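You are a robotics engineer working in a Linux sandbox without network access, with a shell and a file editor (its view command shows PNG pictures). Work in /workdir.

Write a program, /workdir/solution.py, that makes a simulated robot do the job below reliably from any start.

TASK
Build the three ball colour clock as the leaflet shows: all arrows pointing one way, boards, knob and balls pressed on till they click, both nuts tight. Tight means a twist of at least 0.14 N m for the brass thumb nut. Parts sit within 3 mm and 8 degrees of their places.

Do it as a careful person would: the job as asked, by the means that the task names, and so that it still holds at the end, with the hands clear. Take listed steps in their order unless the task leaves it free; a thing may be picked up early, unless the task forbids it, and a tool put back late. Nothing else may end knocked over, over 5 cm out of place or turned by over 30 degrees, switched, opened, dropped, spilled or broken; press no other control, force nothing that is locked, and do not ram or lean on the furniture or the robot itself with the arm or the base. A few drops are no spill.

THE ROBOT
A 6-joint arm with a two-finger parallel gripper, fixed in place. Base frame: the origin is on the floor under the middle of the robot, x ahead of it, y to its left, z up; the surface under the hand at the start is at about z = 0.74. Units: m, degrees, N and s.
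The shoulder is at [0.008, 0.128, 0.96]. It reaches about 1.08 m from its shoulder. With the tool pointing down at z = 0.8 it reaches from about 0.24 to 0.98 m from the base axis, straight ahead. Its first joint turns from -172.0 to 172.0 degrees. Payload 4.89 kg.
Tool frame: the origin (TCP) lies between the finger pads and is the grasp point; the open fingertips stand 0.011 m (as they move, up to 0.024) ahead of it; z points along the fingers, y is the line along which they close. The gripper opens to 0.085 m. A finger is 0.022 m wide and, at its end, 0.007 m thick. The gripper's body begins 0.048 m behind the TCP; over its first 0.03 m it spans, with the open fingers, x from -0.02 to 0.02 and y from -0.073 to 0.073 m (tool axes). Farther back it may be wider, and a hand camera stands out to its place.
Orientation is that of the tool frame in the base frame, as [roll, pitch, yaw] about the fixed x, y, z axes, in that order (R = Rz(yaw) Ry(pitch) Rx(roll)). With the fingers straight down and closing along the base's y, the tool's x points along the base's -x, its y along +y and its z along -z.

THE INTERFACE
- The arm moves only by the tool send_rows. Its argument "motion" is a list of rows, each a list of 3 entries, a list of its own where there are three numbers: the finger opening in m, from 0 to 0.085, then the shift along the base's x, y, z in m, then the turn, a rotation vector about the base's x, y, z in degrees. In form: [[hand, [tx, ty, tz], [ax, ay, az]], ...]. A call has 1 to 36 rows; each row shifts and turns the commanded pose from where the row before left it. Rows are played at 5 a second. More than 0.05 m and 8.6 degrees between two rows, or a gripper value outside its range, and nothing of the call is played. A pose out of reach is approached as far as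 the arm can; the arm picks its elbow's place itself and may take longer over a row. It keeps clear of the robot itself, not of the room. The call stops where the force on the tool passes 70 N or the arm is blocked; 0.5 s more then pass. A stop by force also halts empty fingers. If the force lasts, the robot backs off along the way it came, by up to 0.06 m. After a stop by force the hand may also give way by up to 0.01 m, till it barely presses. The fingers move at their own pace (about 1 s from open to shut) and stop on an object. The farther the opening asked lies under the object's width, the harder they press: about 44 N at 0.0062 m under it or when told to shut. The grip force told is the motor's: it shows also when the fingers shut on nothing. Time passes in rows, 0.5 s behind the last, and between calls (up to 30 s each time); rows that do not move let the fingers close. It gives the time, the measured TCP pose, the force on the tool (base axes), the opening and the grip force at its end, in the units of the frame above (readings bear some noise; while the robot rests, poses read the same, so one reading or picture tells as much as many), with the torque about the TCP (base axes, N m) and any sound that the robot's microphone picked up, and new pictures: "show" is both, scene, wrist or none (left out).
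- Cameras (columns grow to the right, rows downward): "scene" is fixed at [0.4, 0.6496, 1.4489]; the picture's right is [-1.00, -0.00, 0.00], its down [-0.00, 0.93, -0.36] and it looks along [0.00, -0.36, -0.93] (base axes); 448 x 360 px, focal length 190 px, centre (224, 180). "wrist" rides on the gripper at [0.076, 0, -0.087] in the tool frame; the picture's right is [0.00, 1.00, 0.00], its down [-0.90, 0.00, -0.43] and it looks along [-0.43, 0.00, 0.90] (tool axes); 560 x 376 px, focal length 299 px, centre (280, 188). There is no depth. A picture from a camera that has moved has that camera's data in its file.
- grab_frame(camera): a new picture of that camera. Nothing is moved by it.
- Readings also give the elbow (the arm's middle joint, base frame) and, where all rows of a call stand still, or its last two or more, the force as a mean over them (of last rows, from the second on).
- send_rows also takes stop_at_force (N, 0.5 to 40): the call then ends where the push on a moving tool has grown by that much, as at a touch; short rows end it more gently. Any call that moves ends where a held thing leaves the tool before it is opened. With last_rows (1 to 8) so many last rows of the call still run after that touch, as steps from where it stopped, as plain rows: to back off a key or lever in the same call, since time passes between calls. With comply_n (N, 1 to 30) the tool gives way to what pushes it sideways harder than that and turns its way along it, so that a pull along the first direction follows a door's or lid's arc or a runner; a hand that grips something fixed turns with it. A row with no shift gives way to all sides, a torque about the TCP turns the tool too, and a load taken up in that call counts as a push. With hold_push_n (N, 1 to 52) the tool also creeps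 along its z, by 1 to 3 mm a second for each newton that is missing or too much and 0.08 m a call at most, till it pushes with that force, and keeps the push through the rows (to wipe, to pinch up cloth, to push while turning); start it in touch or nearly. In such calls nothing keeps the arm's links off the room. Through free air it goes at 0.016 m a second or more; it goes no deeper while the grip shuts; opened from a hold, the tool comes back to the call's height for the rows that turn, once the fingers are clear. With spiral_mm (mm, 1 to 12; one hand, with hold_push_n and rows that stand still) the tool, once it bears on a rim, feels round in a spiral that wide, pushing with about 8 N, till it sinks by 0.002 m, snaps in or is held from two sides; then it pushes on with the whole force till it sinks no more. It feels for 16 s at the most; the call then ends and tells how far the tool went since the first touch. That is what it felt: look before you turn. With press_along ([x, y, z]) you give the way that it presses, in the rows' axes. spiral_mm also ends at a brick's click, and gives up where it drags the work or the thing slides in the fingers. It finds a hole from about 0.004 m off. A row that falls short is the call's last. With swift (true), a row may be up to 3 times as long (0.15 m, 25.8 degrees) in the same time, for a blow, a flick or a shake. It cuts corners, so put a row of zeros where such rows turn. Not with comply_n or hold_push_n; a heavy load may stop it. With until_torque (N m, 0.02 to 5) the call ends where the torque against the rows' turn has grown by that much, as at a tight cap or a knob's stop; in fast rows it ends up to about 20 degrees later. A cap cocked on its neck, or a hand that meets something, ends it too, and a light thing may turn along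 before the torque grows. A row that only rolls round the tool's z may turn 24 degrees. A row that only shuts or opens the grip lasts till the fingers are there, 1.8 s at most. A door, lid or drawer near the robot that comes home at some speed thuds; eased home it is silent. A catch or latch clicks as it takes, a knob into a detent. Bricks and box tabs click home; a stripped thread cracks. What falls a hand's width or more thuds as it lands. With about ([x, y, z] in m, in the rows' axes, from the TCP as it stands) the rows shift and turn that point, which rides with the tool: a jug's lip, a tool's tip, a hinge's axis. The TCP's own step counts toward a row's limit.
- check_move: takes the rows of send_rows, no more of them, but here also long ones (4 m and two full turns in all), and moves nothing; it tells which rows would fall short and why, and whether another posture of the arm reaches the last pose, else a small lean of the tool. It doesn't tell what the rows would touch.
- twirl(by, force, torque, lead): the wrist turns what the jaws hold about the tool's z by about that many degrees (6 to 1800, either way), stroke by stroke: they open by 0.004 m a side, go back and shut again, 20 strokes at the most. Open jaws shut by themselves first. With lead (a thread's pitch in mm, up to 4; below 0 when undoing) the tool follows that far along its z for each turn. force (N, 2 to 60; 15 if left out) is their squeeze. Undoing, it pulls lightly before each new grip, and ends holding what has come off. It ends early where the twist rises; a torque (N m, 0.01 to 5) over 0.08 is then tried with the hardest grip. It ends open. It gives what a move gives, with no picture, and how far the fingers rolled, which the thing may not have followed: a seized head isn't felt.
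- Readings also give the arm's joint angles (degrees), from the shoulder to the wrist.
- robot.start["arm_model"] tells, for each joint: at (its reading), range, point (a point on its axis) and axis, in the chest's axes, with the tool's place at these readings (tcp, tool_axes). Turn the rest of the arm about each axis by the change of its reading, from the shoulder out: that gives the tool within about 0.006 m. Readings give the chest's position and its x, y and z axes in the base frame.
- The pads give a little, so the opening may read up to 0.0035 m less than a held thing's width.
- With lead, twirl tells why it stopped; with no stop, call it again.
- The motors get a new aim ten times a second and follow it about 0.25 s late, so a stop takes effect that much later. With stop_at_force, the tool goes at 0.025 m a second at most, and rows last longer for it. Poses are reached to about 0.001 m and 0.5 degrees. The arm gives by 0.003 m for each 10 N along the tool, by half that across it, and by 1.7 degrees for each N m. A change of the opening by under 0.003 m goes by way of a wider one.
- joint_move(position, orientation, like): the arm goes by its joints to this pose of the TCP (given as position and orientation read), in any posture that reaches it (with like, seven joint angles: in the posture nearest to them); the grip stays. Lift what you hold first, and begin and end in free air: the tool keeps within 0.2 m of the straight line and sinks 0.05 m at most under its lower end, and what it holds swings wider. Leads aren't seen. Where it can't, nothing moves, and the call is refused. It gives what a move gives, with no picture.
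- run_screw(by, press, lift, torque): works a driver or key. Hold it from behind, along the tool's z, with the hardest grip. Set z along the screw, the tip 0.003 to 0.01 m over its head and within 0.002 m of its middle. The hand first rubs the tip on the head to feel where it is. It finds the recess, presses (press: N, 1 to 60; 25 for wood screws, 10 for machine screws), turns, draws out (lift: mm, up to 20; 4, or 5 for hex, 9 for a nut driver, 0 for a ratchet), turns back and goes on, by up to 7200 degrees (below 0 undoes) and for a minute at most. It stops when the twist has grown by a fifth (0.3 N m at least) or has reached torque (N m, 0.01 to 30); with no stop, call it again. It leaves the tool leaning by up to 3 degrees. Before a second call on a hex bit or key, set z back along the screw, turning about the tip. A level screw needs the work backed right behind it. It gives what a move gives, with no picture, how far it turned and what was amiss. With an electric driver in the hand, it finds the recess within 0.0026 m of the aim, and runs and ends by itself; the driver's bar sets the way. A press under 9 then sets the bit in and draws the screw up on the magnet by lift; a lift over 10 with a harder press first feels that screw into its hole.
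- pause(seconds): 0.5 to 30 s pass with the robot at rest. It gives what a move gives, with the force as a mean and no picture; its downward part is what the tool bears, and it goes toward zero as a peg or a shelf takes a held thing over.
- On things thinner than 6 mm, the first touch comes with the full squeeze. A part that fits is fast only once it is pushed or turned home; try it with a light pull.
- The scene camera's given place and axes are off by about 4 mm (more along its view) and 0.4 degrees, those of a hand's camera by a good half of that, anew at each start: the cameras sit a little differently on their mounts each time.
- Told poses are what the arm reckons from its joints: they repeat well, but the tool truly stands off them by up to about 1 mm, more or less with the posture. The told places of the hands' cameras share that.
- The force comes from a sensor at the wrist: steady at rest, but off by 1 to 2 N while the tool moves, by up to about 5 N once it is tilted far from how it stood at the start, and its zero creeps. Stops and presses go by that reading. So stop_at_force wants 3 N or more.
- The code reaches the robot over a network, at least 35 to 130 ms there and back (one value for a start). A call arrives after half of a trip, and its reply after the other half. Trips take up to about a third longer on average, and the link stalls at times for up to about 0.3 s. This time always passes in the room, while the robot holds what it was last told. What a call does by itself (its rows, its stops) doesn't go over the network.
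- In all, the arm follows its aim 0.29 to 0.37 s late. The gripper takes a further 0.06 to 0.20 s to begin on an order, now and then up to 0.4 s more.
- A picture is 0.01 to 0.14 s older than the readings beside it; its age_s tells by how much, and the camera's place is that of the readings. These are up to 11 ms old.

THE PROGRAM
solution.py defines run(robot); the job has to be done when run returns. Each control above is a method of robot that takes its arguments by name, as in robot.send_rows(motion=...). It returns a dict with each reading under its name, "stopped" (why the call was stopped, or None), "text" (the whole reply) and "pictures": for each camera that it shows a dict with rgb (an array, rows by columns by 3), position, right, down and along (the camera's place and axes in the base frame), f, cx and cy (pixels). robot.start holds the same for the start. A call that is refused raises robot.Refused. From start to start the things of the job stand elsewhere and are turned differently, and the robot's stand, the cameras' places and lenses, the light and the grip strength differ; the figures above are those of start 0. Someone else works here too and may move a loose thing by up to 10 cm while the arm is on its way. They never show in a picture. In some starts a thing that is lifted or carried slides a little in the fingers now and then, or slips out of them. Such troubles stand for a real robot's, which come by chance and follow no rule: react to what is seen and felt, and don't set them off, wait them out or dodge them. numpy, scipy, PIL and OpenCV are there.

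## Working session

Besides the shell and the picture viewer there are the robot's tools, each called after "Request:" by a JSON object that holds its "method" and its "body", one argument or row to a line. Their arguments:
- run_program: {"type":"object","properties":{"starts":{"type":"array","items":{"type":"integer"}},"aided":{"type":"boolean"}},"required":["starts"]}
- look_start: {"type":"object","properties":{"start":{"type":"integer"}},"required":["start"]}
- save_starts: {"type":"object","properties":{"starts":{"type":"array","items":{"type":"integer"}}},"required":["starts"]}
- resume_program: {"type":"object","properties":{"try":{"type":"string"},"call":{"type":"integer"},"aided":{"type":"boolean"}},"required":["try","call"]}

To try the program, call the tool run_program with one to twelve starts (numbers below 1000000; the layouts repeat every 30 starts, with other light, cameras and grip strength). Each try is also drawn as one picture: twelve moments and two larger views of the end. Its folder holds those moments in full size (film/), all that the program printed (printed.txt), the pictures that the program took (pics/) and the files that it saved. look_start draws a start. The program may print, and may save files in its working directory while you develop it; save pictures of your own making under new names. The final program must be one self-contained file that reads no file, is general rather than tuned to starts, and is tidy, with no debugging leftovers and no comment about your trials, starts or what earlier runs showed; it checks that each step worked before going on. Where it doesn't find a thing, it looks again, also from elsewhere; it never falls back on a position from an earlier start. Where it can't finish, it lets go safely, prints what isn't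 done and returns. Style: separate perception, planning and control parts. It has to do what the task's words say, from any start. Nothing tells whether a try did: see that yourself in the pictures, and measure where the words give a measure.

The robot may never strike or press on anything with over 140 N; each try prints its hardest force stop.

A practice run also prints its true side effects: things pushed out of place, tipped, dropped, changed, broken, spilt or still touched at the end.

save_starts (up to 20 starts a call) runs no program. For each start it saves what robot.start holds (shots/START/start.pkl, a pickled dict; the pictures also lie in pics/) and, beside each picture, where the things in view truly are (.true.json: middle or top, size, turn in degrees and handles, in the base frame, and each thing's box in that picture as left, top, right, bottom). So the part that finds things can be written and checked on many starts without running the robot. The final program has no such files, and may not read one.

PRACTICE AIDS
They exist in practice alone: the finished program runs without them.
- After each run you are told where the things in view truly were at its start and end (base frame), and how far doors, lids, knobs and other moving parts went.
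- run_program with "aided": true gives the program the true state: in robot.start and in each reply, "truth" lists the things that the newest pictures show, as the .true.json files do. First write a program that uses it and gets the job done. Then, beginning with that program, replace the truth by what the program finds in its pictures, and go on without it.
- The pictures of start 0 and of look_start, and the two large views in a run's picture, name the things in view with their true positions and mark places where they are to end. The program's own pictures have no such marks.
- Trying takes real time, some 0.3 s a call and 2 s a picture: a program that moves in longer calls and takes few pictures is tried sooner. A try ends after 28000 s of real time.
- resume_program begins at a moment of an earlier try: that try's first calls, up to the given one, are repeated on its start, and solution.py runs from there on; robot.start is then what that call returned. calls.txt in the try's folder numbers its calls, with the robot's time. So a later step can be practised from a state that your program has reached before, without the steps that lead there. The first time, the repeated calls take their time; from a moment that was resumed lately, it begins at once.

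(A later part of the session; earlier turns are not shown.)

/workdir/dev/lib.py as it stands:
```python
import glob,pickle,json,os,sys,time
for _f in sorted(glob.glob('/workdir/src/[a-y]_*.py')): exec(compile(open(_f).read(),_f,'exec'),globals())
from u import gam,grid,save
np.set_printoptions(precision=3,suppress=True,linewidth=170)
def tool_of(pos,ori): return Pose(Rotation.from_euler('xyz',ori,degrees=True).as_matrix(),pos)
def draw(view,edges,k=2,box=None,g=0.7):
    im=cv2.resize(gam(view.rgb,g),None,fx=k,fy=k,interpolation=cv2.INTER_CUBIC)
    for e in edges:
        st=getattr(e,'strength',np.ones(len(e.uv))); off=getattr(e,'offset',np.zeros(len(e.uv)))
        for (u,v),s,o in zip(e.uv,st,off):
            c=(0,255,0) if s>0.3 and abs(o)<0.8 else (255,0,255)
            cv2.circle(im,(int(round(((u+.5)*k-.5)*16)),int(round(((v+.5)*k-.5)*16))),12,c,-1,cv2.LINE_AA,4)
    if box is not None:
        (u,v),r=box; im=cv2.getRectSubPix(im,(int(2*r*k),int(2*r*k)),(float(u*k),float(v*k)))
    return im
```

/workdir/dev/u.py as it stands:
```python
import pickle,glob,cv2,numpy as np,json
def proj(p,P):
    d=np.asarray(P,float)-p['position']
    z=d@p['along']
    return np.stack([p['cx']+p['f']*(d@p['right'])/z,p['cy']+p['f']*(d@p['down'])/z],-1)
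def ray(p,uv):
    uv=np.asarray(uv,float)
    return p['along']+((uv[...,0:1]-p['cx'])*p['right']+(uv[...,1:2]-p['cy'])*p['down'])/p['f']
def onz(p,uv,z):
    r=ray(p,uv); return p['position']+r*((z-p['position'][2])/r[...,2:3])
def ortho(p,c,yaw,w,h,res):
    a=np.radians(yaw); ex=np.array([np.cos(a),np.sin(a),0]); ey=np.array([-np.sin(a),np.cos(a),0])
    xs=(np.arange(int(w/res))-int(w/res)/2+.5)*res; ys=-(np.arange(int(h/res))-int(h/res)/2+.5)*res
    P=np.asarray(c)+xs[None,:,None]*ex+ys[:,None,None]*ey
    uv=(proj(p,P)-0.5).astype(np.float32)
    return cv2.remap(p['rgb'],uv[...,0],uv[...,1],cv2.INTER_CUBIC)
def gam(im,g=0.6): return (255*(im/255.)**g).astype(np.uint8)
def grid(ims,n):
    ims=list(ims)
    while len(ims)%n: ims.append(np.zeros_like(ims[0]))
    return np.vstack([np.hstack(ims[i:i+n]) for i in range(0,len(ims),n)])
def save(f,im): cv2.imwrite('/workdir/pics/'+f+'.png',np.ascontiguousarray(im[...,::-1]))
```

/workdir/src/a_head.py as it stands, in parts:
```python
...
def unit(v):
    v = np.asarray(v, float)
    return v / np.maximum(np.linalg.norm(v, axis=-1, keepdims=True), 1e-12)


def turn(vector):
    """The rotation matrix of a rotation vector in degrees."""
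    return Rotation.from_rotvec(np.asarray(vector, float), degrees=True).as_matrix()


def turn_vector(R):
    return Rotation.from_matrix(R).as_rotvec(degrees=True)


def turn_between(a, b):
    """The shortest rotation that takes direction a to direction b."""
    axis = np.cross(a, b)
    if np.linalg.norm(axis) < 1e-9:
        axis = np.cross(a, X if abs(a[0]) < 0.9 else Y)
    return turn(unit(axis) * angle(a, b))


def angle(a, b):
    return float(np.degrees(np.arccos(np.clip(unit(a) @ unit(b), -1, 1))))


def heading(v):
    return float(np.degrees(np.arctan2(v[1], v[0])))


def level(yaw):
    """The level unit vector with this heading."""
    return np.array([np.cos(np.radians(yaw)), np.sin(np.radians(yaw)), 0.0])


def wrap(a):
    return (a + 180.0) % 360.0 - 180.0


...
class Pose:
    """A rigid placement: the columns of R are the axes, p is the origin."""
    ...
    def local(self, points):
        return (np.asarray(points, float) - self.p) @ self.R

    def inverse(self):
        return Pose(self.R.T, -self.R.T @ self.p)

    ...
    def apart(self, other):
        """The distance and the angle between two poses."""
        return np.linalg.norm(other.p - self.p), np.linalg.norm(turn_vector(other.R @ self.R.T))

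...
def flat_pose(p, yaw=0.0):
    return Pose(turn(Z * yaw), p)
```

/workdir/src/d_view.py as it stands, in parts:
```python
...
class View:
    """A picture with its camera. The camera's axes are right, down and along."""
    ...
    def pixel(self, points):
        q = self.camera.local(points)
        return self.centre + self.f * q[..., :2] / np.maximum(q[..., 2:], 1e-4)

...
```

View /workdir/pics/a.png

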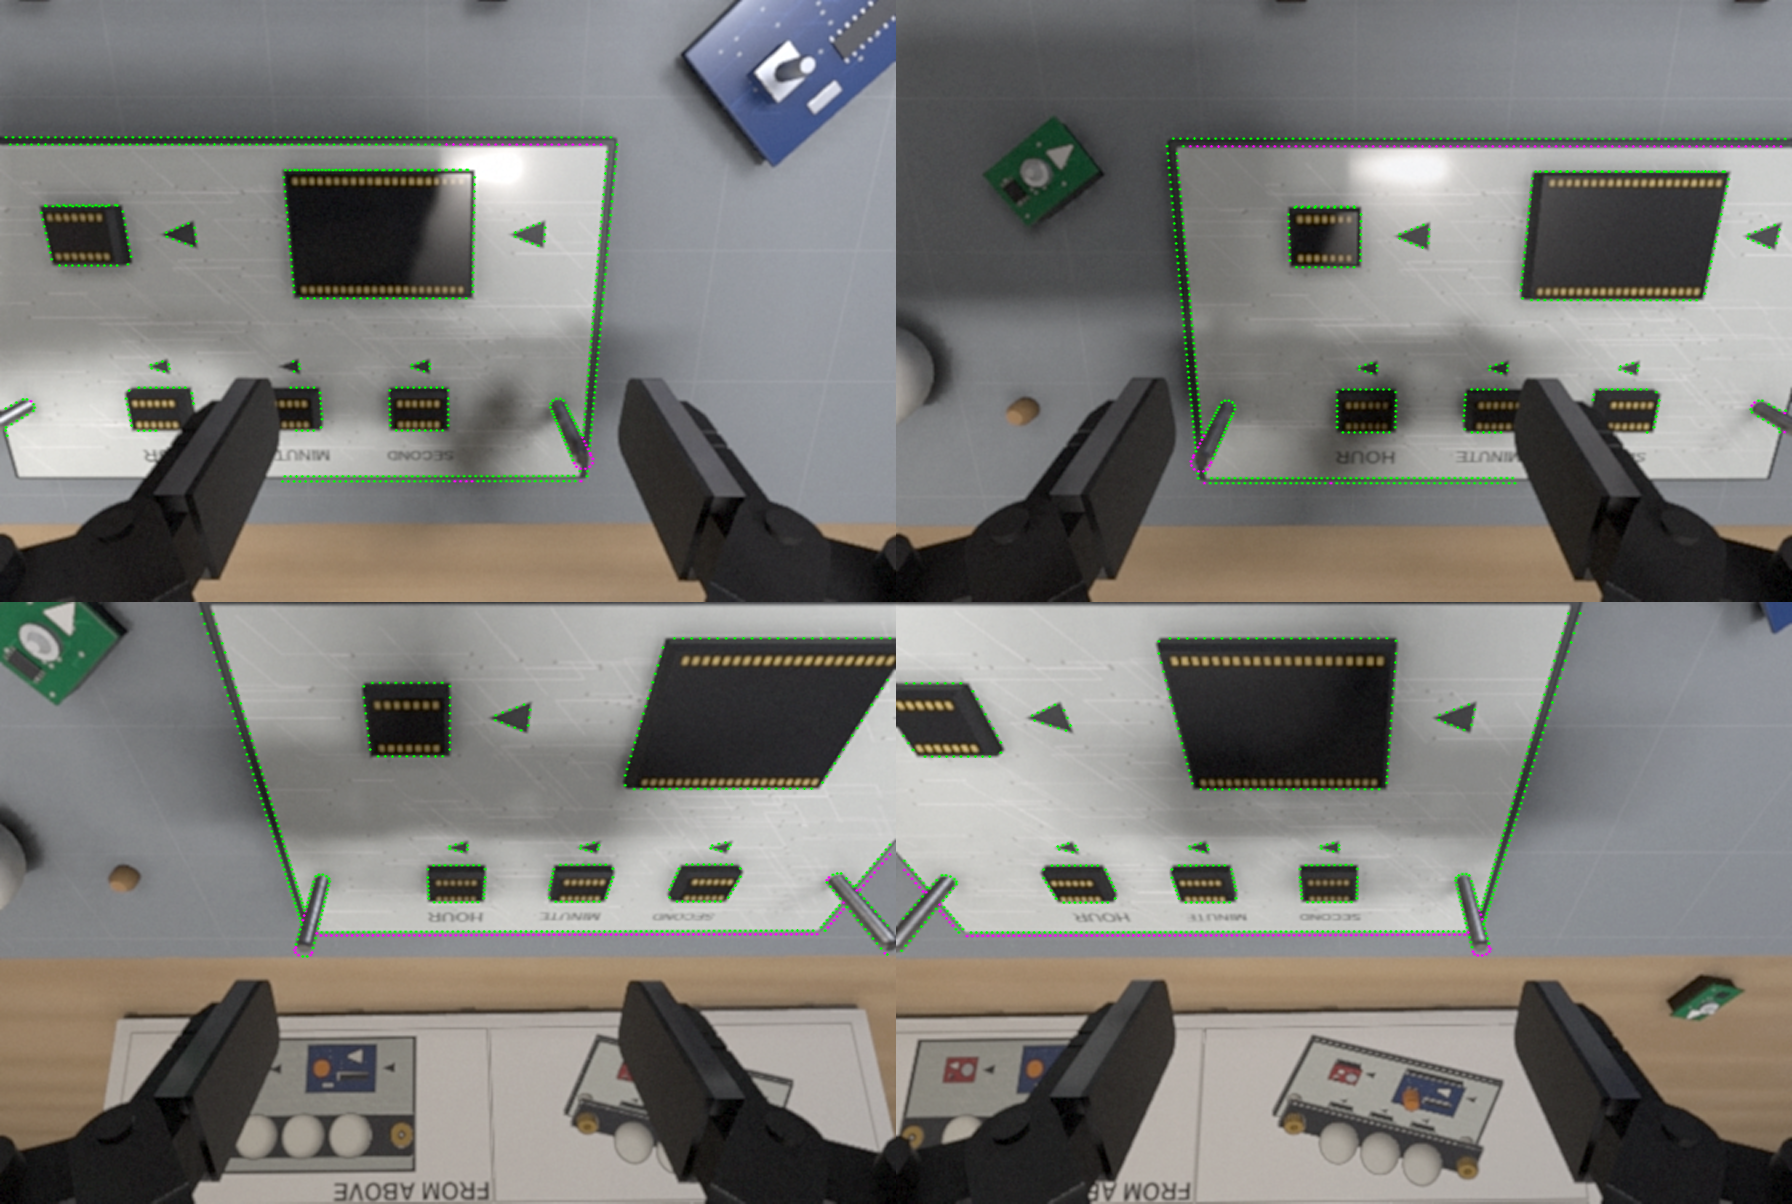

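```bash
cd /workdir; cat > src/h_kin.py <<'E'
# ======================================================================== planning: the arm's reach

HAND_DOWN = np.diag([-1.0, 1.0, -1.0])
LENS = np.array([0.076, 0.0, -0.087])
LENS_AXIS = unit([-0.43, 0.0, 0.903])


def hand(yaw, pitch=0.0):
    """The hand's axes. Its camera looks toward yaw; the fingers lean that way by pitch."""
    return turn(Z * yaw) @ turn(-Y * pitch) @ HAND_DOWN


def hand_parts(R):
    """Splits the hand's axes into a yaw and a lean (a level rotation vector) that follows it."""
    lean = turn_between(-Z, R[:, 2])
    return heading(-(lean.T @ R)[:, 0]), turn_vector(lean)


class Reach:
    """The arm's links, taken from the robot's own model, and its joint angles for a pose of the tool."""

    def __init__(self, start):
        model = start["arm_model"]
        points, chest = np.array(model["point"]), np.array(start["chest position"])
        self.pivot = chest + points[0]
        out = level(model["at"][0])
        side = np.cross(Z, out)
        shoulder, elbow, wrist, neck = ([(points[i] - points[0]) @ out, points[i][2]] for i in (1, 3, 4, 5))
        self.upper = np.linalg.norm(np.subtract(elbow, shoulder))
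        self.fore = np.linalg.norm(np.subtract(wrist, elbow))
        tcp, along = np.array(model["tcp"]), np.array(model["tool_axes"])[:, 2]
        self.offset = (points[5] - points[0]) @ side
        self.tool = (tcp - points[5]) @ along
        self.knuckle = np.linalg.norm(tcp - self.tool * along - points[5] - ((tcp - points[5]) @ side) * side) \
            + np.linalg.norm(np.subtract(neck, wrist))
        self.ranges = np.delete(np.array(model["range"]), 2, 0)

    def solve(self, pose):
        """The six joint angles, the length left before the arm is straight, and the two wrist points."""
        centre = pose.p - self.tool * pose.R[:, 2] - self.pivot
        swing = heading(centre) - np.degrees(np.arcsin(min(1.0, self.offset / max(np.hypot(*centre[:2]), 1e-6))))
        out, side = level(swing), level(swing + 90)
        link = unit(np.cross(pose.R[:, 2], side))
        wrist = centre - self.knuckle * link
        span = np.hypot(wrist @ out, wrist[2])
        bend = np.arccos(np.clip((span ** 2 - self.upper ** 2 - self.fore ** 2) / (2 * self.upper * self.fore), -1, 1))
        raised = np.arctan2(wrist @ out, wrist[2]) - np.arctan2(self.fore * np.sin(bend),
                                                                self.upper + self.fore * np.cos(bend))
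        nod = np.degrees(raised + bend - np.arctan2(link @ out, link[2])) + 90
        roll = np.degrees(np.arctan2(pose.R[:, 1] @ link, -pose.R[:, 0] @ link))
        joints = np.array([swing, np.degrees(raised), np.degrees(bend), nod, angle(pose.R[:, 2], side), roll])
        return joints, self.upper + self.fore - span, self.pivot + np.array([centre, wrist - self.offset * side])

    def allows(self, pose, spare=0.012):
        joints, slack, _ = self.solve(pose)
        inside = (joints > self.ranges[:, 0] + 3) & (joints < self.ranges[:, 1] - 3)
        return bool(inside.all() and slack > spare and 25 < joints[4] < 155 and joints[2] < 150)

    def path(self, start, end, count):
        """Poses from start to end: straight, with the hand turning the way that its last joint allows."""
        (yaw0, lean0), (yaw1, lean1) = hand_parts(start.R), hand_parts(end.R)
        first, last = self.solve(start)[0], self.solve(end)[0]
        rough = (last[0] - last[5]) - (first[0] - first[5])
        sweep = rough + wrap(yaw1 - yaw0 - rough)
        return [Pose(turn(lean0 + s * (lean1 - lean0)) @ hand(yaw0 + s * sweep), start.p + s * (end.p - start.p))
                for s in (np.linspace(0, 1, count) if np.isscalar(count) else count)], abs(sweep) + np.linalg.norm(lean1 - lean0)


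E
cat > dev/t_kin.py <<'E'
from lib import *
st=pickle.load(open('/workdir/shots/0/start.pkl','rb')); K=Reach(st); print(vars(K))
for s in (1,2):
    st=pickle.load(open(f'/workdir/shots/{s}/start.pkl','rb')); print(K.solve(tool_of(st['position'],st['orientation']))[:2],st['joint angles'], Reach(st).knuckle,Reach(st).tool)
print(K.solve(tool_of([0.4758, 0.5373, 1.0156],[-179.8, 36.8, -140.2]))[:2],[41.3, 16.0, 0.0, 108.0, 160.7, 91.0, 1.1])
print(K.solve(tool_of([0.1949, 0.9332, 0.8368],[-179.0, 30.6, -173.0]))[:2],[80.9, 83.3, 0.0, 3.7, 95.2, 119.6, 71.9])
E
cd dev; python3 t_kin.py
```

```text
{'pivot': array([0.06, 0.  , 0.96]), 'upper': np.float64(0.4250328253968514), 'fore': np.float64(0.39196803406482456), 'offset': np.float64(0.13400457775601182), 'tool': np.float64(0.24218370999999997), 'knuckle': np.float64(0.09969886176792273), 'ranges': array([[-170.,  170.],
       [ -95.,  112.],
       [   2.,  164.],
       [ -66.,  273.],
       [-170.,  170.],
       [-175.,  175.]])}
(array([ 97.507,  17.589,  85.671, 103.161,  89.987,  97.407]), np.float64(0.21746743703388438)) [97.5, 17.6, 0.0, 85.7, 103.2, 90.0, 97.4] 0.10002105031439704 0.24208765999999998
(array([ 40.528,   9.995,  95.694, 105.69 ,  90.   ,  40.528]), np.float64(0.268155802051095)) [40.5, 10.0, 0.0, 95.8, 105.7, 90.0, 40.5] 0.10003683467745542 0.2421163
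(array([ 41.285,  15.966, 107.97 , 160.722,  91.089,   1.189]), np.float64(0.3358616137824677)) [41.3, 16.0, 0.0, 108.0, 160.7, 91.0, 1.1]
(array([ 80.899,  85.017,   0.   ,  93.241, 119.593,  71.997]), np.float64(-7.955724800334796e-05)) [80.9, 83.3, 0.0, 3.7, 95.2, 119.6, 71.9]
```

```bash
cd /workdir; cat > dev/arm0.py <<'E'
import pickle
class Arm:
    def __init__(self, robot):
        self.robot, self.reach = robot, Reach(robot.start)
        self.opening = 0.085
        self.mount = Pose()
        self.truth=robot.start.get('truth',[])
        self.read(robot.start)

    def read(self, reply):
        self.reply = reply
        self.pose = Pose(Rotation.from_euler("xyz", reply["orientation"], degrees=True).as_matrix(), reply["position"])
        self.force, self.torque = np.array(reply["ft_force"]), np.array(reply["ft_torque"])
        self.width = reply["gripper_width"]
        return reply

    def rows(self, poses):
        return [[float(self.opening), (b.p - a.p).tolist(), turn_vector(b.R @ a.R.T).tolist()] for a, b in zip(poses, poses[1:])]

    def send(self, rows, **options):
        for i in range(0, len(rows), 36):
            reply = self.read(self.robot.send_rows(motion=rows[i:i + 36], **options))
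            if reply["stopped"] or "out of reach" in reply["text"]:
                print('STOP',reply['stopped'],[l for l in reply['text'].split('\n') if 'reach' in l])
                break
        return reply

    def still(self, n=1):
        return [[float(self.opening), [0, 0, 0], [0, 0, 0]]] * n

    def move(self, target, opening=None, step=0.045, **options):
        if opening is not None: self.opening=opening
        if not self.reach.allows(target): print('NOT ALLOWED',target.p,self.reach.solve(target)[:2]); return None
        sweep = self.reach.path(self.pose, target, 2)[1]
        n = int(np.ceil(max(np.linalg.norm(target.p - self.pose.p) / step, sweep / 7.5,1)))
        share = np.concatenate([[0],np.cumsum([0.5]+[1]*(n-1)+[0.5])])/n
        return self.send(self.rows(self.reach.path(self.pose, target, share)[0]) + self.still(1), **options)

    def grip(self, opening):
        self.opening=opening
        return self.send(self.still(2))

    def look(self,tag=None):
        o=self.robot.grab_frame(camera='wrist'); self.truth=o.get('truth',[])
        if tag: pickle.dump((o['pictures']['wrist'],self.truth,self.reply['position'],self.reply['orientation'],self.width),open(f'{tag}.pkl','wb'))
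        return View(o['pictures']['wrist'],self.pose,self.width,self.mount)

    def aim(self,point,R,dist,v=-0.12):
        d=unit(LENS_AXIS+v*np.array([-0.903,0,-0.43]))
        return Pose(R,np.asarray(point)-R@(LENS+d*dist))

    def hop(self,target,z=0.86,**k):
        if gap(target.p,self.pose.p)>0.01 or self.pose.apart(target)[1]>10:
            if self.pose.p[2]<z-0.002: self.move(Pose(self.pose.R,[*self.pose.p[:2],z]))
            if target.p[2]<z: self.move(Pose(target.R,[*target.p[:2],z]))
        return self.move(target,**k)
E
cat > dev/e3.py <<'E'
def run(robot):
    a=Arm(robot)
    T={}
    def note(tr):
        for t in tr: T[(t['name'],tuple(np.round(t['centre'],2)))]=t
    note(a.truth)
    base=[t for t in T.values() if 'base' in t['name']][0]
    B=flat_pose(base['centre'][:2]+[0.757],base['yaw'])
    a.move(Pose(hand(45),[*B.p[:2]-0.05,1.05])); a.look('top'); note(a.truth)
    k=0
    for yaw,pitch,d in[(45,-25,0.25),(45,0,0.22),(45,20,0.2),(-45,-25,0.25),(-45,0,0.22),(-45,20,0.22),(-110,0,0.22),(-110,-20,0.25),(135,-25,0.25),(135,0,0.22),(135,20,0.22),(190,0,0.22),(190,-20,0.25),(45,-10,0.35)]:
        P=a.aim(B.p,hand(yaw,pitch),d,-0.2)
        if a.hop(P) is None: continue
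        p0=a.pose; a.look(f'c{k}'); a.read(robot.pause(seconds=0.5)); print(k,np.round(np.array(p0.apart(P))*[1000,1],2),np.round(np.array(p0.apart(a.pose))*[1000,1],2),a.force); k+=1
    a.hop(Pose(hand(45),B([0.01,0.01,0.055])))
    for w in(0.085,0.06,0.04,0.025,0.012,0.0):
        a.grip(w); a.look(f'f{int(w*1000)}'); print(w,a.width,a.reply['finger_force'],a.reply['time'])
    a.grip(0.085)
    for j,(yaw,x,y) in enumerate([(45,0.09,-0.06),(-45,-0.09,0.03),(135,0.09,0.03)]):
        P=a.aim(B([x,y,0]),hand(yaw,42),0.15,-0.1); P.p[2]=max(P.p[2],0.825)
        if a.hop(P,0.88): a.look(f's{j}')
    balls=[t for t in T.values() if 'white' in t['name']]
    for i,t in enumerate(balls):
        print(t)
        for j,(yaw,pitch) in enumerate([(45,0),(45,35),(-20,35),(110,35)]):
            P=a.aim(t['centre'],hand(yaw,pitch),0.16,-0.1); P.p[2]=max(P.p[2],0.815)
            if t['centre'][0]+t['centre'][1]>B.p[0]+B.p[1]+0.1 and j>0: continue
            if a.hop(P,0.88): a.look(f'b{i}{j}')
E
cat > mk.sh <<'E'
cd /workdir; cat src/[a-h]_*.py dev/arm0.py dev/$1.py > solution.py
E
sh mk.sh e3
```

```text
(no output)
```

Request:
{"method": "run_program", "body": {
  "starts": [10,26],
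  "aided": true
}}

```text
start 10: the program ran to its end; ended at 157 s after 101 calls; force stops 0; side effects: none; picture: runs/008_start10/film.png
truly, at the start (base frame, m): clock kit base middle [0.385, 0.467, 0.769], turned -45.0 degrees; black ball bar middle [0.291, 0.332, 0.762], turned -77.0 degrees; cream spacer middle [0.349, 0.67, 0.749], turned -62.0 degrees; blue controller board middle [0.186, 0.573, 0.76], turned -14.0 degrees; red timekeeper board middle [0.221, 0.753, 0.75], turned 2.0 degrees; green lamp board middle [0.225, 0.511, 0.755], turned -128.0 degrees; green lamp board middle [0.302, 0.713, 0.747], turned -136.0 degrees; green lamp board middle [0.014, 0.657, 0.747], turned -25.0 degrees; orange setting knob middle [0.478, 0.542, 0.747], turned -98.0 degrees; brass thumb nut middle [0.627, 0.337, 0.755], turned 87.0 degrees; brass thumb nut middle [0.524, 0.194, 0.755], turned -137.0 degrees; white diffuser ball middle [0.577, 0.387, 0.768], turned -164.0 degrees; white diffuser ball middle [0.701, 0.179, 0.76], turned -102.0 degrees; white diffuser ball middle [0.35, 0.175, 0.76], turned 43.0 degrees; grey project board middle [0.349, 0.431, 0.749], turned -45.0 degrees; colour clock leaflet middle [0.516, 0.721, 0.873], turned -53.0 degrees
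truly, at the end (base frame, m): clock kit base middle [0.385, 0.467, 0.769], turned -45.0 degrees; black ball bar middle [0.291, 0.332, 0.762], turned -77.0 degrees; cream spacer middle [0.003, 0.541, 0.749], turned 24.0 degrees; cream spacer middle [0.349, 0.67, 0.749], turned -62.0 degrees; blue controller board middle [0.186, 0.573, 0.76], turned -14.0 degrees; red timekeeper board middle [0.221, 0.753, 0.75], turned 2.0 degrees; green lamp board middle [0.225, 0.511, 0.755], turned -128.0 degrees; green lamp board middle [0.302, 0.713, 0.747], turned -136.0 degrees; green lamp board middle [0.014, 0.657, 0.747], turned -25.0 degrees; orange setting knob middle [0.478, 0.542, 0.747], turned -98.0 degrees; white diffuser ball middle [0.519, 0.307, 0.768], turned 173.0 degrees; white diffuser ball middle [0.701, 0.179, 0.76], turned -102.0 degrees; white diffuser ball middle [0.35, 0.175, 0.76], turned 43.0 degrees; grey project board middle [0.349, 0.431, 0.749], turned -45.0 degrees
0 [0.22 0.3 ] [0.  0.1] [-0.5  0.8  0.4]
1 [0.89 0.37] [0.17 0.  ] [ 0.3  0.3 -0.1]
2 [0.75 0.4 ] [0.14 0.  ] [ 0.6 -0.4 -0.3]
3 [0.78 0.23] [0.14 0.  ] [-0.6 -0.4  0.5]
4 [1.17 0.22] [0.   0.14] [ 0.4 -0.1 -0.3]
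5 [0.22 0.25] [0.14 0.1 ] [ 0.4  0.8 -0.1]
6 [0.56 0.1 ] [0.1 0.1] [0.1 0.3 0.1]
7 [0.62 0.1 ] [0.14 0.1 ] [ 0.  -0.5  0.2]
8 [2.36 0.1 ] [0. 0.] [1.1 0.3 0.3]
9 [0.69 0.37] [0.14 0.  ] [0.3 0.3 0. ]
10 [0.24 0.22] [0. 0.] [-0.4 -0.2  0.1]
11 [0.49 0.37] [0. 0.] [ 1.1  0.3 -0.3]
12 [0.17 0.25] [0.14 0.1 ] [ 1.  -0.2 -0.1]
13 [1.59 0.45] [0.1 0. ] [-0.4  0.5  0.1]
0.085 0.0853 0.0 68.7
0.06 0.0603 0.0 70.6
0.04 0.0403 0.0 72.3
0.025 0.0252 0.1 74.0
0.012 0.0125 0.1 75.6
0.0 0.0 31.6 77.3
{'name': 'white diffuser ball', 'centre': [0.577, 0.387, 0.768], 'size': [0.04, 0.04, 0.039], 'yaw': -164.0, 'tilt': 0, 'foot_top_z': [0.748, 0.787]}
{'name': 'white diffuser ball', 'centre': [0.701, 0.179, 0.76], 'size': [0.04, 0.04, 0.039], 'yaw': -102.0, 'tilt': 53, 'foot_top_z': [0.727, 0.793]}
STOP stopped in row 27: the arm was blocked (forearm on something outside); the commanded pose is now the measured one []
STOP stopped in row 4: the arm was blocked (forearm on something outside); the commanded pose is now the measured one []
{'name': 'white diffuser ball', 'centre': [0.35, 0.175, 0.76], 'size': [0.04, 0.04, 0.039], 'yaw': 43.0, 'tilt': 0, 'foot_top_z': [0.74, 0.779]}
NOT ALLOWED [0.33691218 0.16191218 0.88      ] (array([-25.28252014, -43.23143038, 166.40758827, 136.46789675,
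        57.32001616, -66.36962139]), np.float64(0.7147813801283828))
NOT ALLOWED [0.33691218 0.16191218 0.82466453] (array([-25.28252014,  -6.69467543, 173.95090419, 180.54796762,
        57.32001616, -66.36962139]), np.float64(0.7625630386829514))
NOT ALLOWED [0.33260726 0.18133044 0.88      ] (array([ 28.31590197,  -5.22497476, 157.62390441, 177.36816825,
       115.36352341,  42.61126323]), np.float64(0.6550946647217712))
NOT ALLOWED [0.33260726 0.18133044 0.82466453] (array([ 28.31590197,  14.76285045, 160.17727925, 199.90936831,
       115.36352341,  42.61126323]), np.float64(0.6725492311020592))

start 26: the program ran to its end; ended at 195 s after 121 calls; force stops 0; side effects: none; picture: runs/008_start26/film.png
truly, at the start (base frame, m): clock kit base middle [0.491, 0.431, 0.769], turned -45.0 degrees; black ball bar middle [0.397, 0.338, 0.765], turned -45.0 degrees; blue controller board middle [0.343, 0.568, 0.76], turned -23.0 degrees; red timekeeper board middle [0.18, 0.546, 0.754], turned -93.0 degrees; green lamp board middle [0.125, 0.476, 0.747], turned -135.0 degrees; green lamp board middle [0.301, 0.494, 0.755], turned -47.0 degrees; green lamp board middle [0.176, 0.701, 0.747], turned -36.0 degrees; orange setting knob middle [0.212, 0.512, 0.755], turned 110.0 degrees; brass thumb nut middle [0.518, 0.27, 0.755], turned -36.0 degrees; brass thumb nut middle [0.508, 0.109, 0.747], turned -114.0 degrees; white diffuser ball middle [0.598, 0.112, 0.768], turned 1.0 degrees; white diffuser ball middle [0.85, 0.139, 0.76], turned -12.0 degrees; white diffuser ball middle [0.667, 0.156, 0.768], turned 130.0 degrees; grey project board middle [0.455, 0.396, 0.749], turned -45.0 degrees; colour clock leaflet middle [0.758,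 0.529, 0.873], turned -41.0 degrees
truly, at the end (base frame, m): clock kit base middle [0.491, 0.431, 0.769], turned -45.0 degrees; black ball bar middle [0.397, 0.338, 0.765], turned -45.0 degrees; cream spacer middle [0.242, 0.7, 0.749], turned -98.0 degrees; cream spacer middle [0.289, 0.71, 0.749], turned 88.0 degrees; blue controller board middle [0.343, 0.568, 0.76], turned -23.0 degrees; red timekeeper board middle [0.18, 0.546, 0.754], turned -93.0 degrees; green lamp board middle [0.125, 0.476, 0.747], turned -135.0 degrees; green lamp board middle [0.301, 0.494, 0.755], turned -47.0 degrees; green lamp board middle [0.176, 0.701, 0.747], turned -36.0 degrees; orange setting knob middle [0.212, 0.512, 0.755], turned 110.0 degrees; brass thumb nut middle [0.518, 0.27, 0.755], turned -36.0 degrees; brass thumb nut middle [0.508, 0.109, 0.747], turned -114.0 degrees; white diffuser ball middle [0.598, 0.112, 0.768], turned 1.0 degrees; white diffuser ball middle [0.85, 0.139, 0.76], turned -12.0 degrees; white diffuser ball middle [0.667, 0.156, 0.768], turned 130.0 degrees; grey project board middle [0.455, 0.396, 0.749], turned -45.0 degrees
0 [0.46 0.21] [0.32 0.  ] [-0.8  0.1  1.1]
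1 [0.44 0.3 ] [0.22 0.14] [-0.4  0.2 -0.1]
2 [0.39 0.22] [0.14 0.  ] [ 0.3  0.1 -0.4]
3 [1.16 0.14] [0.1 0.1] [-1.   0.2 -0.6]
4 [0.64 0.33] [0.14 0.1 ] [-0.5 -0.4 -0.5]
5 [0.65 0.49] [0.14 0.  ] [-0.6 -0.1  0.5]
6 [0.9  0.28] [0.1 0.1] [-0.3  0.2  0.4]
7 [0.96 0.25] [0.17 0.1 ] [-0.4  0.6 -0.9]
8 [2.2  0.47] [0. 0.] [ 0.5 -0.9 -0.2]
9 [0.84 0.14] [0.1 0.1] [-0.6  0.8  0.4]
10 [0.87 0.14] [0.14 0.1 ] [-0.5  0.5  0. ]
11 [0.68 0.24] [0.  0.1] [0.2 0.  0.5]
12 [0.48 0.22] [0.1 0.1] [ 0.   0.3 -0.4]
13 [1.44 0.22] [0.46 0.  ] [-0.7 -0.4  0.2]
0.085 0.0851 0.0 69.0
0.06 0.0604 0.1 70.7
0.04 0.0403 0.1 72.7
0.025 0.0251 0.1 74.4
0.012 0.0125 0.0 75.9
0.0 0.0 27.4 77.4
{'name': 'white diffuser ball', 'centre': [0.598, 0.112, 0.768], 'size': [0.04, 0.04, 0.039], 'yaw': 1.0, 'tilt': 0, 'foot_top_z': [0.748, 0.787]}
{'name': 'white diffuser ball', 'centre': [0.85, 0.139, 0.76], 'size': [0.04, 0.04, 0.039], 'yaw': -12.0, 'tilt': 38, 'foot_top_z': [0.729, 0.791]}
STOP stopped in row 24: the arm was blocked (forearm on something outside); the commanded pose is now the measured one []
STOP stopped in row 4: the arm was blocked (forearm on something outside); the commanded pose is now the measured one []
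{'name': 'white diffuser ball', 'centre': [0.667, 0.156, 0.768], 'size': [0.04, 0.04, 0.039], 'yaw': 130.0, 'tilt': 0, 'foot_top_z': [0.748, 0.787]}
```

```bash
cd /workdir/dev; cat > v4.py <<'E'
from lib import *
def G(n,run):
    p,t,pos,ori,w=pickle.load(open(f'/workdir/runs/{run}/{n}.pkl','rb')); v=View(p,tool_of(pos,ori),w); v.truth=t; v.name=n; return v
if __name__=='__main__':
  out=[]
  for run in('008_start10','008_start26'):
    for n in('b00','b01','b10','b11','b12','b13'):
        v=G(n,run); c=[v.pixel(np.array(t['centre'])) for t in v.truth if 'white' in t['name']]
        uv=min(c,key=lambda q:np.linalg.norm(q-[280,160]))
        out.append(gam(cv2.resize(cv2.getRectSubPix(v.rgb,(120,120),tuple(map(float,uv))),(280,280),interpolation=cv2.INTER_CUBIC),0.8))
  f=[]
  for w in(85,40,0):
    v=G(f'f{w}','008_start10'); im=gam(v.rgb); m=cv2.resize(np.isfinite(v.fingers).astype(np.uint8),(560,376),interpolation=cv2.INTER_NEAREST)
    cv2.drawContours(im,cv2.findContours(m,0,1)[0],-1,(255,0,0),1); f.append(im)
  s=[gam(G(n,'008_start10').rgb) for n in('s0','s1','b13')]
  save('a',np.vstack([grid(out,6),grid(f+s,3)]))
E
python3 v4.py; ls ../runs/008_start26/film
```

```text
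00_0s.png
01_11s.png
02_29s.png
03_46s.png
04_63s.png
05_80s.png
06_92s.png
07_120s.png
08_135s.png
09_151s.png
10_183s.png
11_195s.pngTraceback (most recent call last):
  File "/workdir/dev/v4.py", line 8, in <module>
    v=G(n,run); c=[v.pixel(np.array(t['centre'])) for t in v.truth if 'white' in t['name']]
  File "/workdir/dev/v4.py", line 3, in G
    p,t,pos,ori,w=pickle.load(open(f'/workdir/runs/{run}/{n}.pkl','rb')); v=View(p,tool_of(pos,ori),w); v.truth=t; v.name=n; return v
                              ~~~~^^^^^^^^^^^^^^^^^^^^^^^^^^^^^^^^^^^^^
FileNotFoundError: [Errno 2] No such file or directory: '/workdir/runs/008_start10/b01.pkl'
```

View /workdir/pics/a.png

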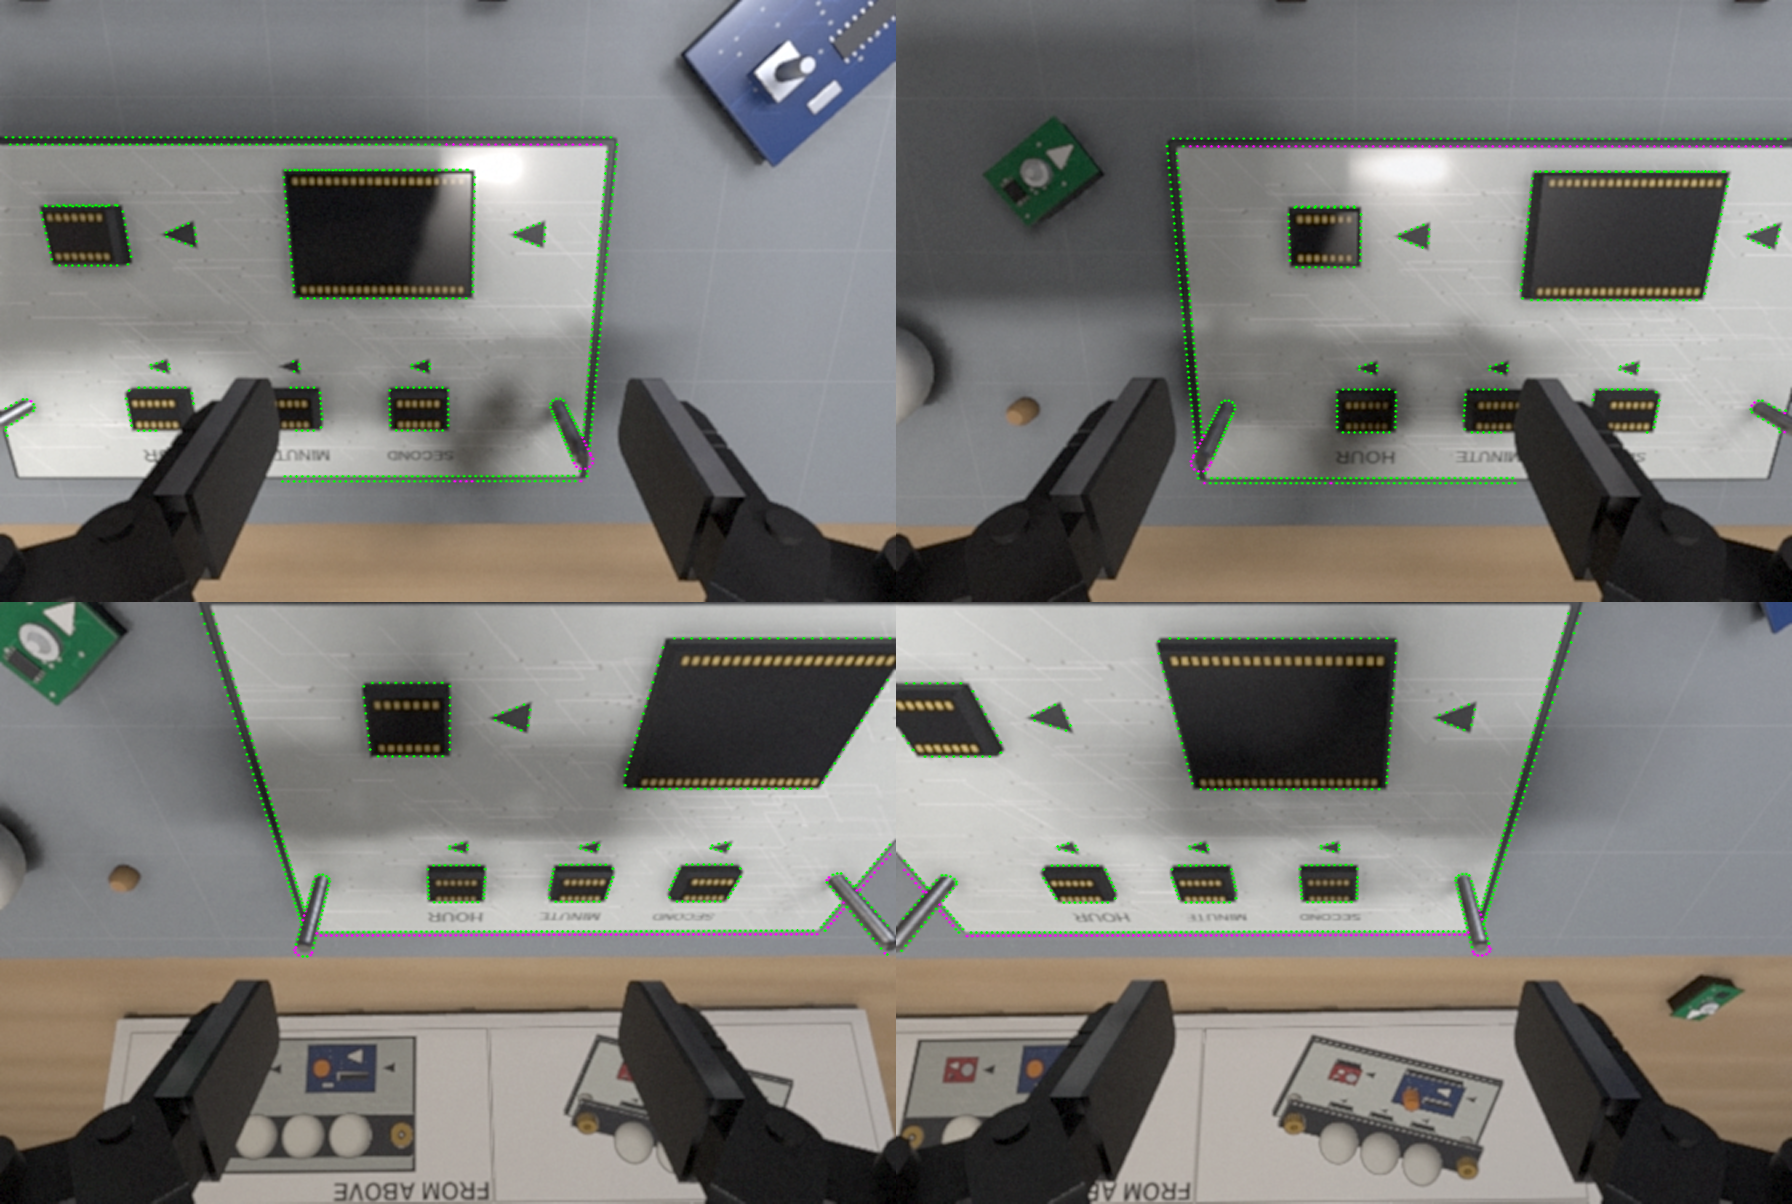

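View /workdir/runs/008_start26/film.png

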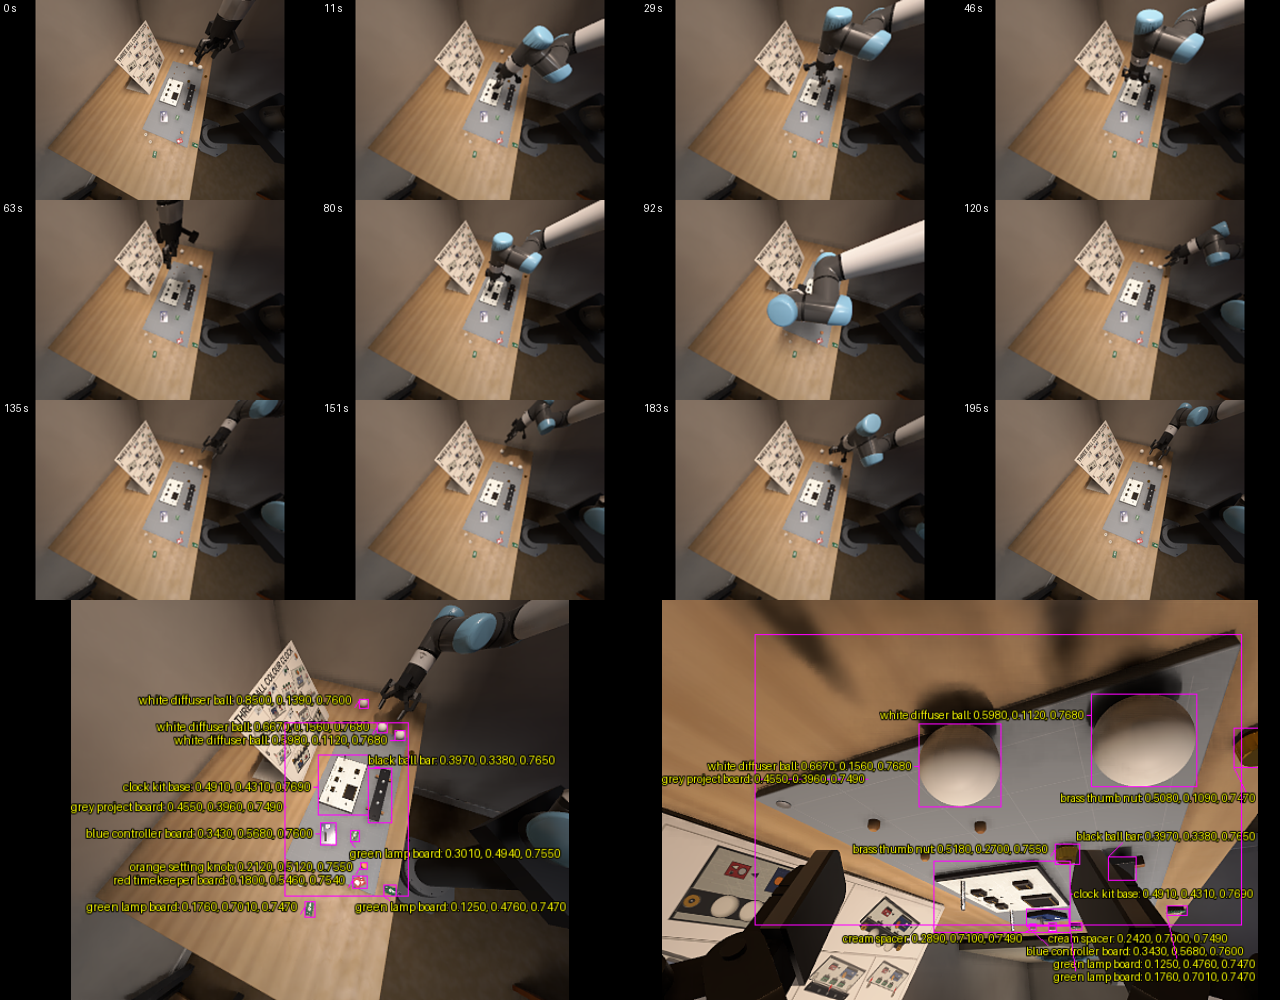

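```bash
cd /workdir/dev; sed -i "s/for n in('b00','b01','b10','b11','b12','b13'):/for n in('b00','b10','b11','b12','b13','b21'):/" v4.py; python3 v4.py; cat > t.py <<'E'
from v4 import *
K=Reach(pickle.load(open('/workdir/shots/0/start.pkl','rb')))
for run,m in(('008_start10',[0.349,0.431,0.748]),('008_start26',[0.455,0.396,0.748])):
    M=flat_pose(m,-45); v=G('b13',run); j,s,w=K.solve(v.tool); print(j,M.local(v.tool.p),M.local(w))
    for n in('c0','c3','c6','c9'):
        v=G(n,run); d=v.tool.inverse()@v.told; print(d.p*1000,d.R.T.round(4).tolist())
E
python3 t.py
```

```text
[  -7.13    34.395   89.04   109.232   61.476 -113.691] [0.43  0.063 0.116] [[ 0.542  0.004  0.322]
 [ 0.548 -0.161  0.347]]
[ 75.856   0.669 -87.211] [[0.001, 1.0, -0.0006], [-0.902, 0.0007, -0.4318], [-0.4318, 0.001, 0.902]]
[ 76.553  -0.068 -87.455] [[0.0012, 1.0, -0.001], [-0.9033, 0.0006, -0.4291], [-0.4291, 0.0014, 0.9033]]
[ 76.165  -0.506 -87.6  ] [[0.0018, 1.0, 0.0009], [-0.9037, 0.002, -0.4282], [-0.4282, -0.0001, 0.9037]]
[ 75.049   0.047 -87.64 ] [[0.0004, 1.0, 0.0009], [-0.902, 0.0007, -0.4316], [-0.4316, -0.0007, 0.902]]
[ -7.414  49.274  60.894 102.163  65.357 -97.378] [0.458 0.089 0.122] [[ 0.544  0.028  0.34 ]
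 [ 0.548 -0.138  0.354]]
[ 76.406   0.549 -87.349] [[0.0005, 1.0, -0.0008], [-0.9025, 0.0001, -0.4307], [-0.4307, 0.0009, 0.9025]]
[ 76.215  -0.439 -87.439] [[0.0014, 1.0, 0.0005], [-0.903, 0.0015, -0.4296], [-0.4296, 0.0001, 0.903]]
[ 75.534  -0.398 -87.799] [[0.0001, 1.0, -0.0009], [-0.9031, -0.0003, -0.4294], [-0.4294, 0.0008, 0.9031]]
[ 75.437   0.506 -87.631] [[0.0007, 1.0, 0.0011], [-0.9031, 0.0011, -0.4295], [-0.4295, -0.0007, 0.9031]]Traceback (most recent call last):
  File "/workdir/dev/v4.py", line 8, in <module>
    v=G(n,run); c=[v.pixel(np.array(t['centre'])) for t in v.truth if 'white' in t['name']]
  File "/workdir/dev/v4.py", line 3, in G
    p,t,pos,ori,w=pickle.load(open(f'/workdir/runs/{run}/{n}.pkl','rb')); v=View(p,tool_of(pos,ori),w); v.truth=t; v.name=n; return v
                              ~~~~^^^^^^^^^^^^^^^^^^^^^^^^^^^^^^^^^^^^^
FileNotFoundError: [Errno 2] No such file or directory: '/workdir/runs/008_start10/b21.pkl'
```

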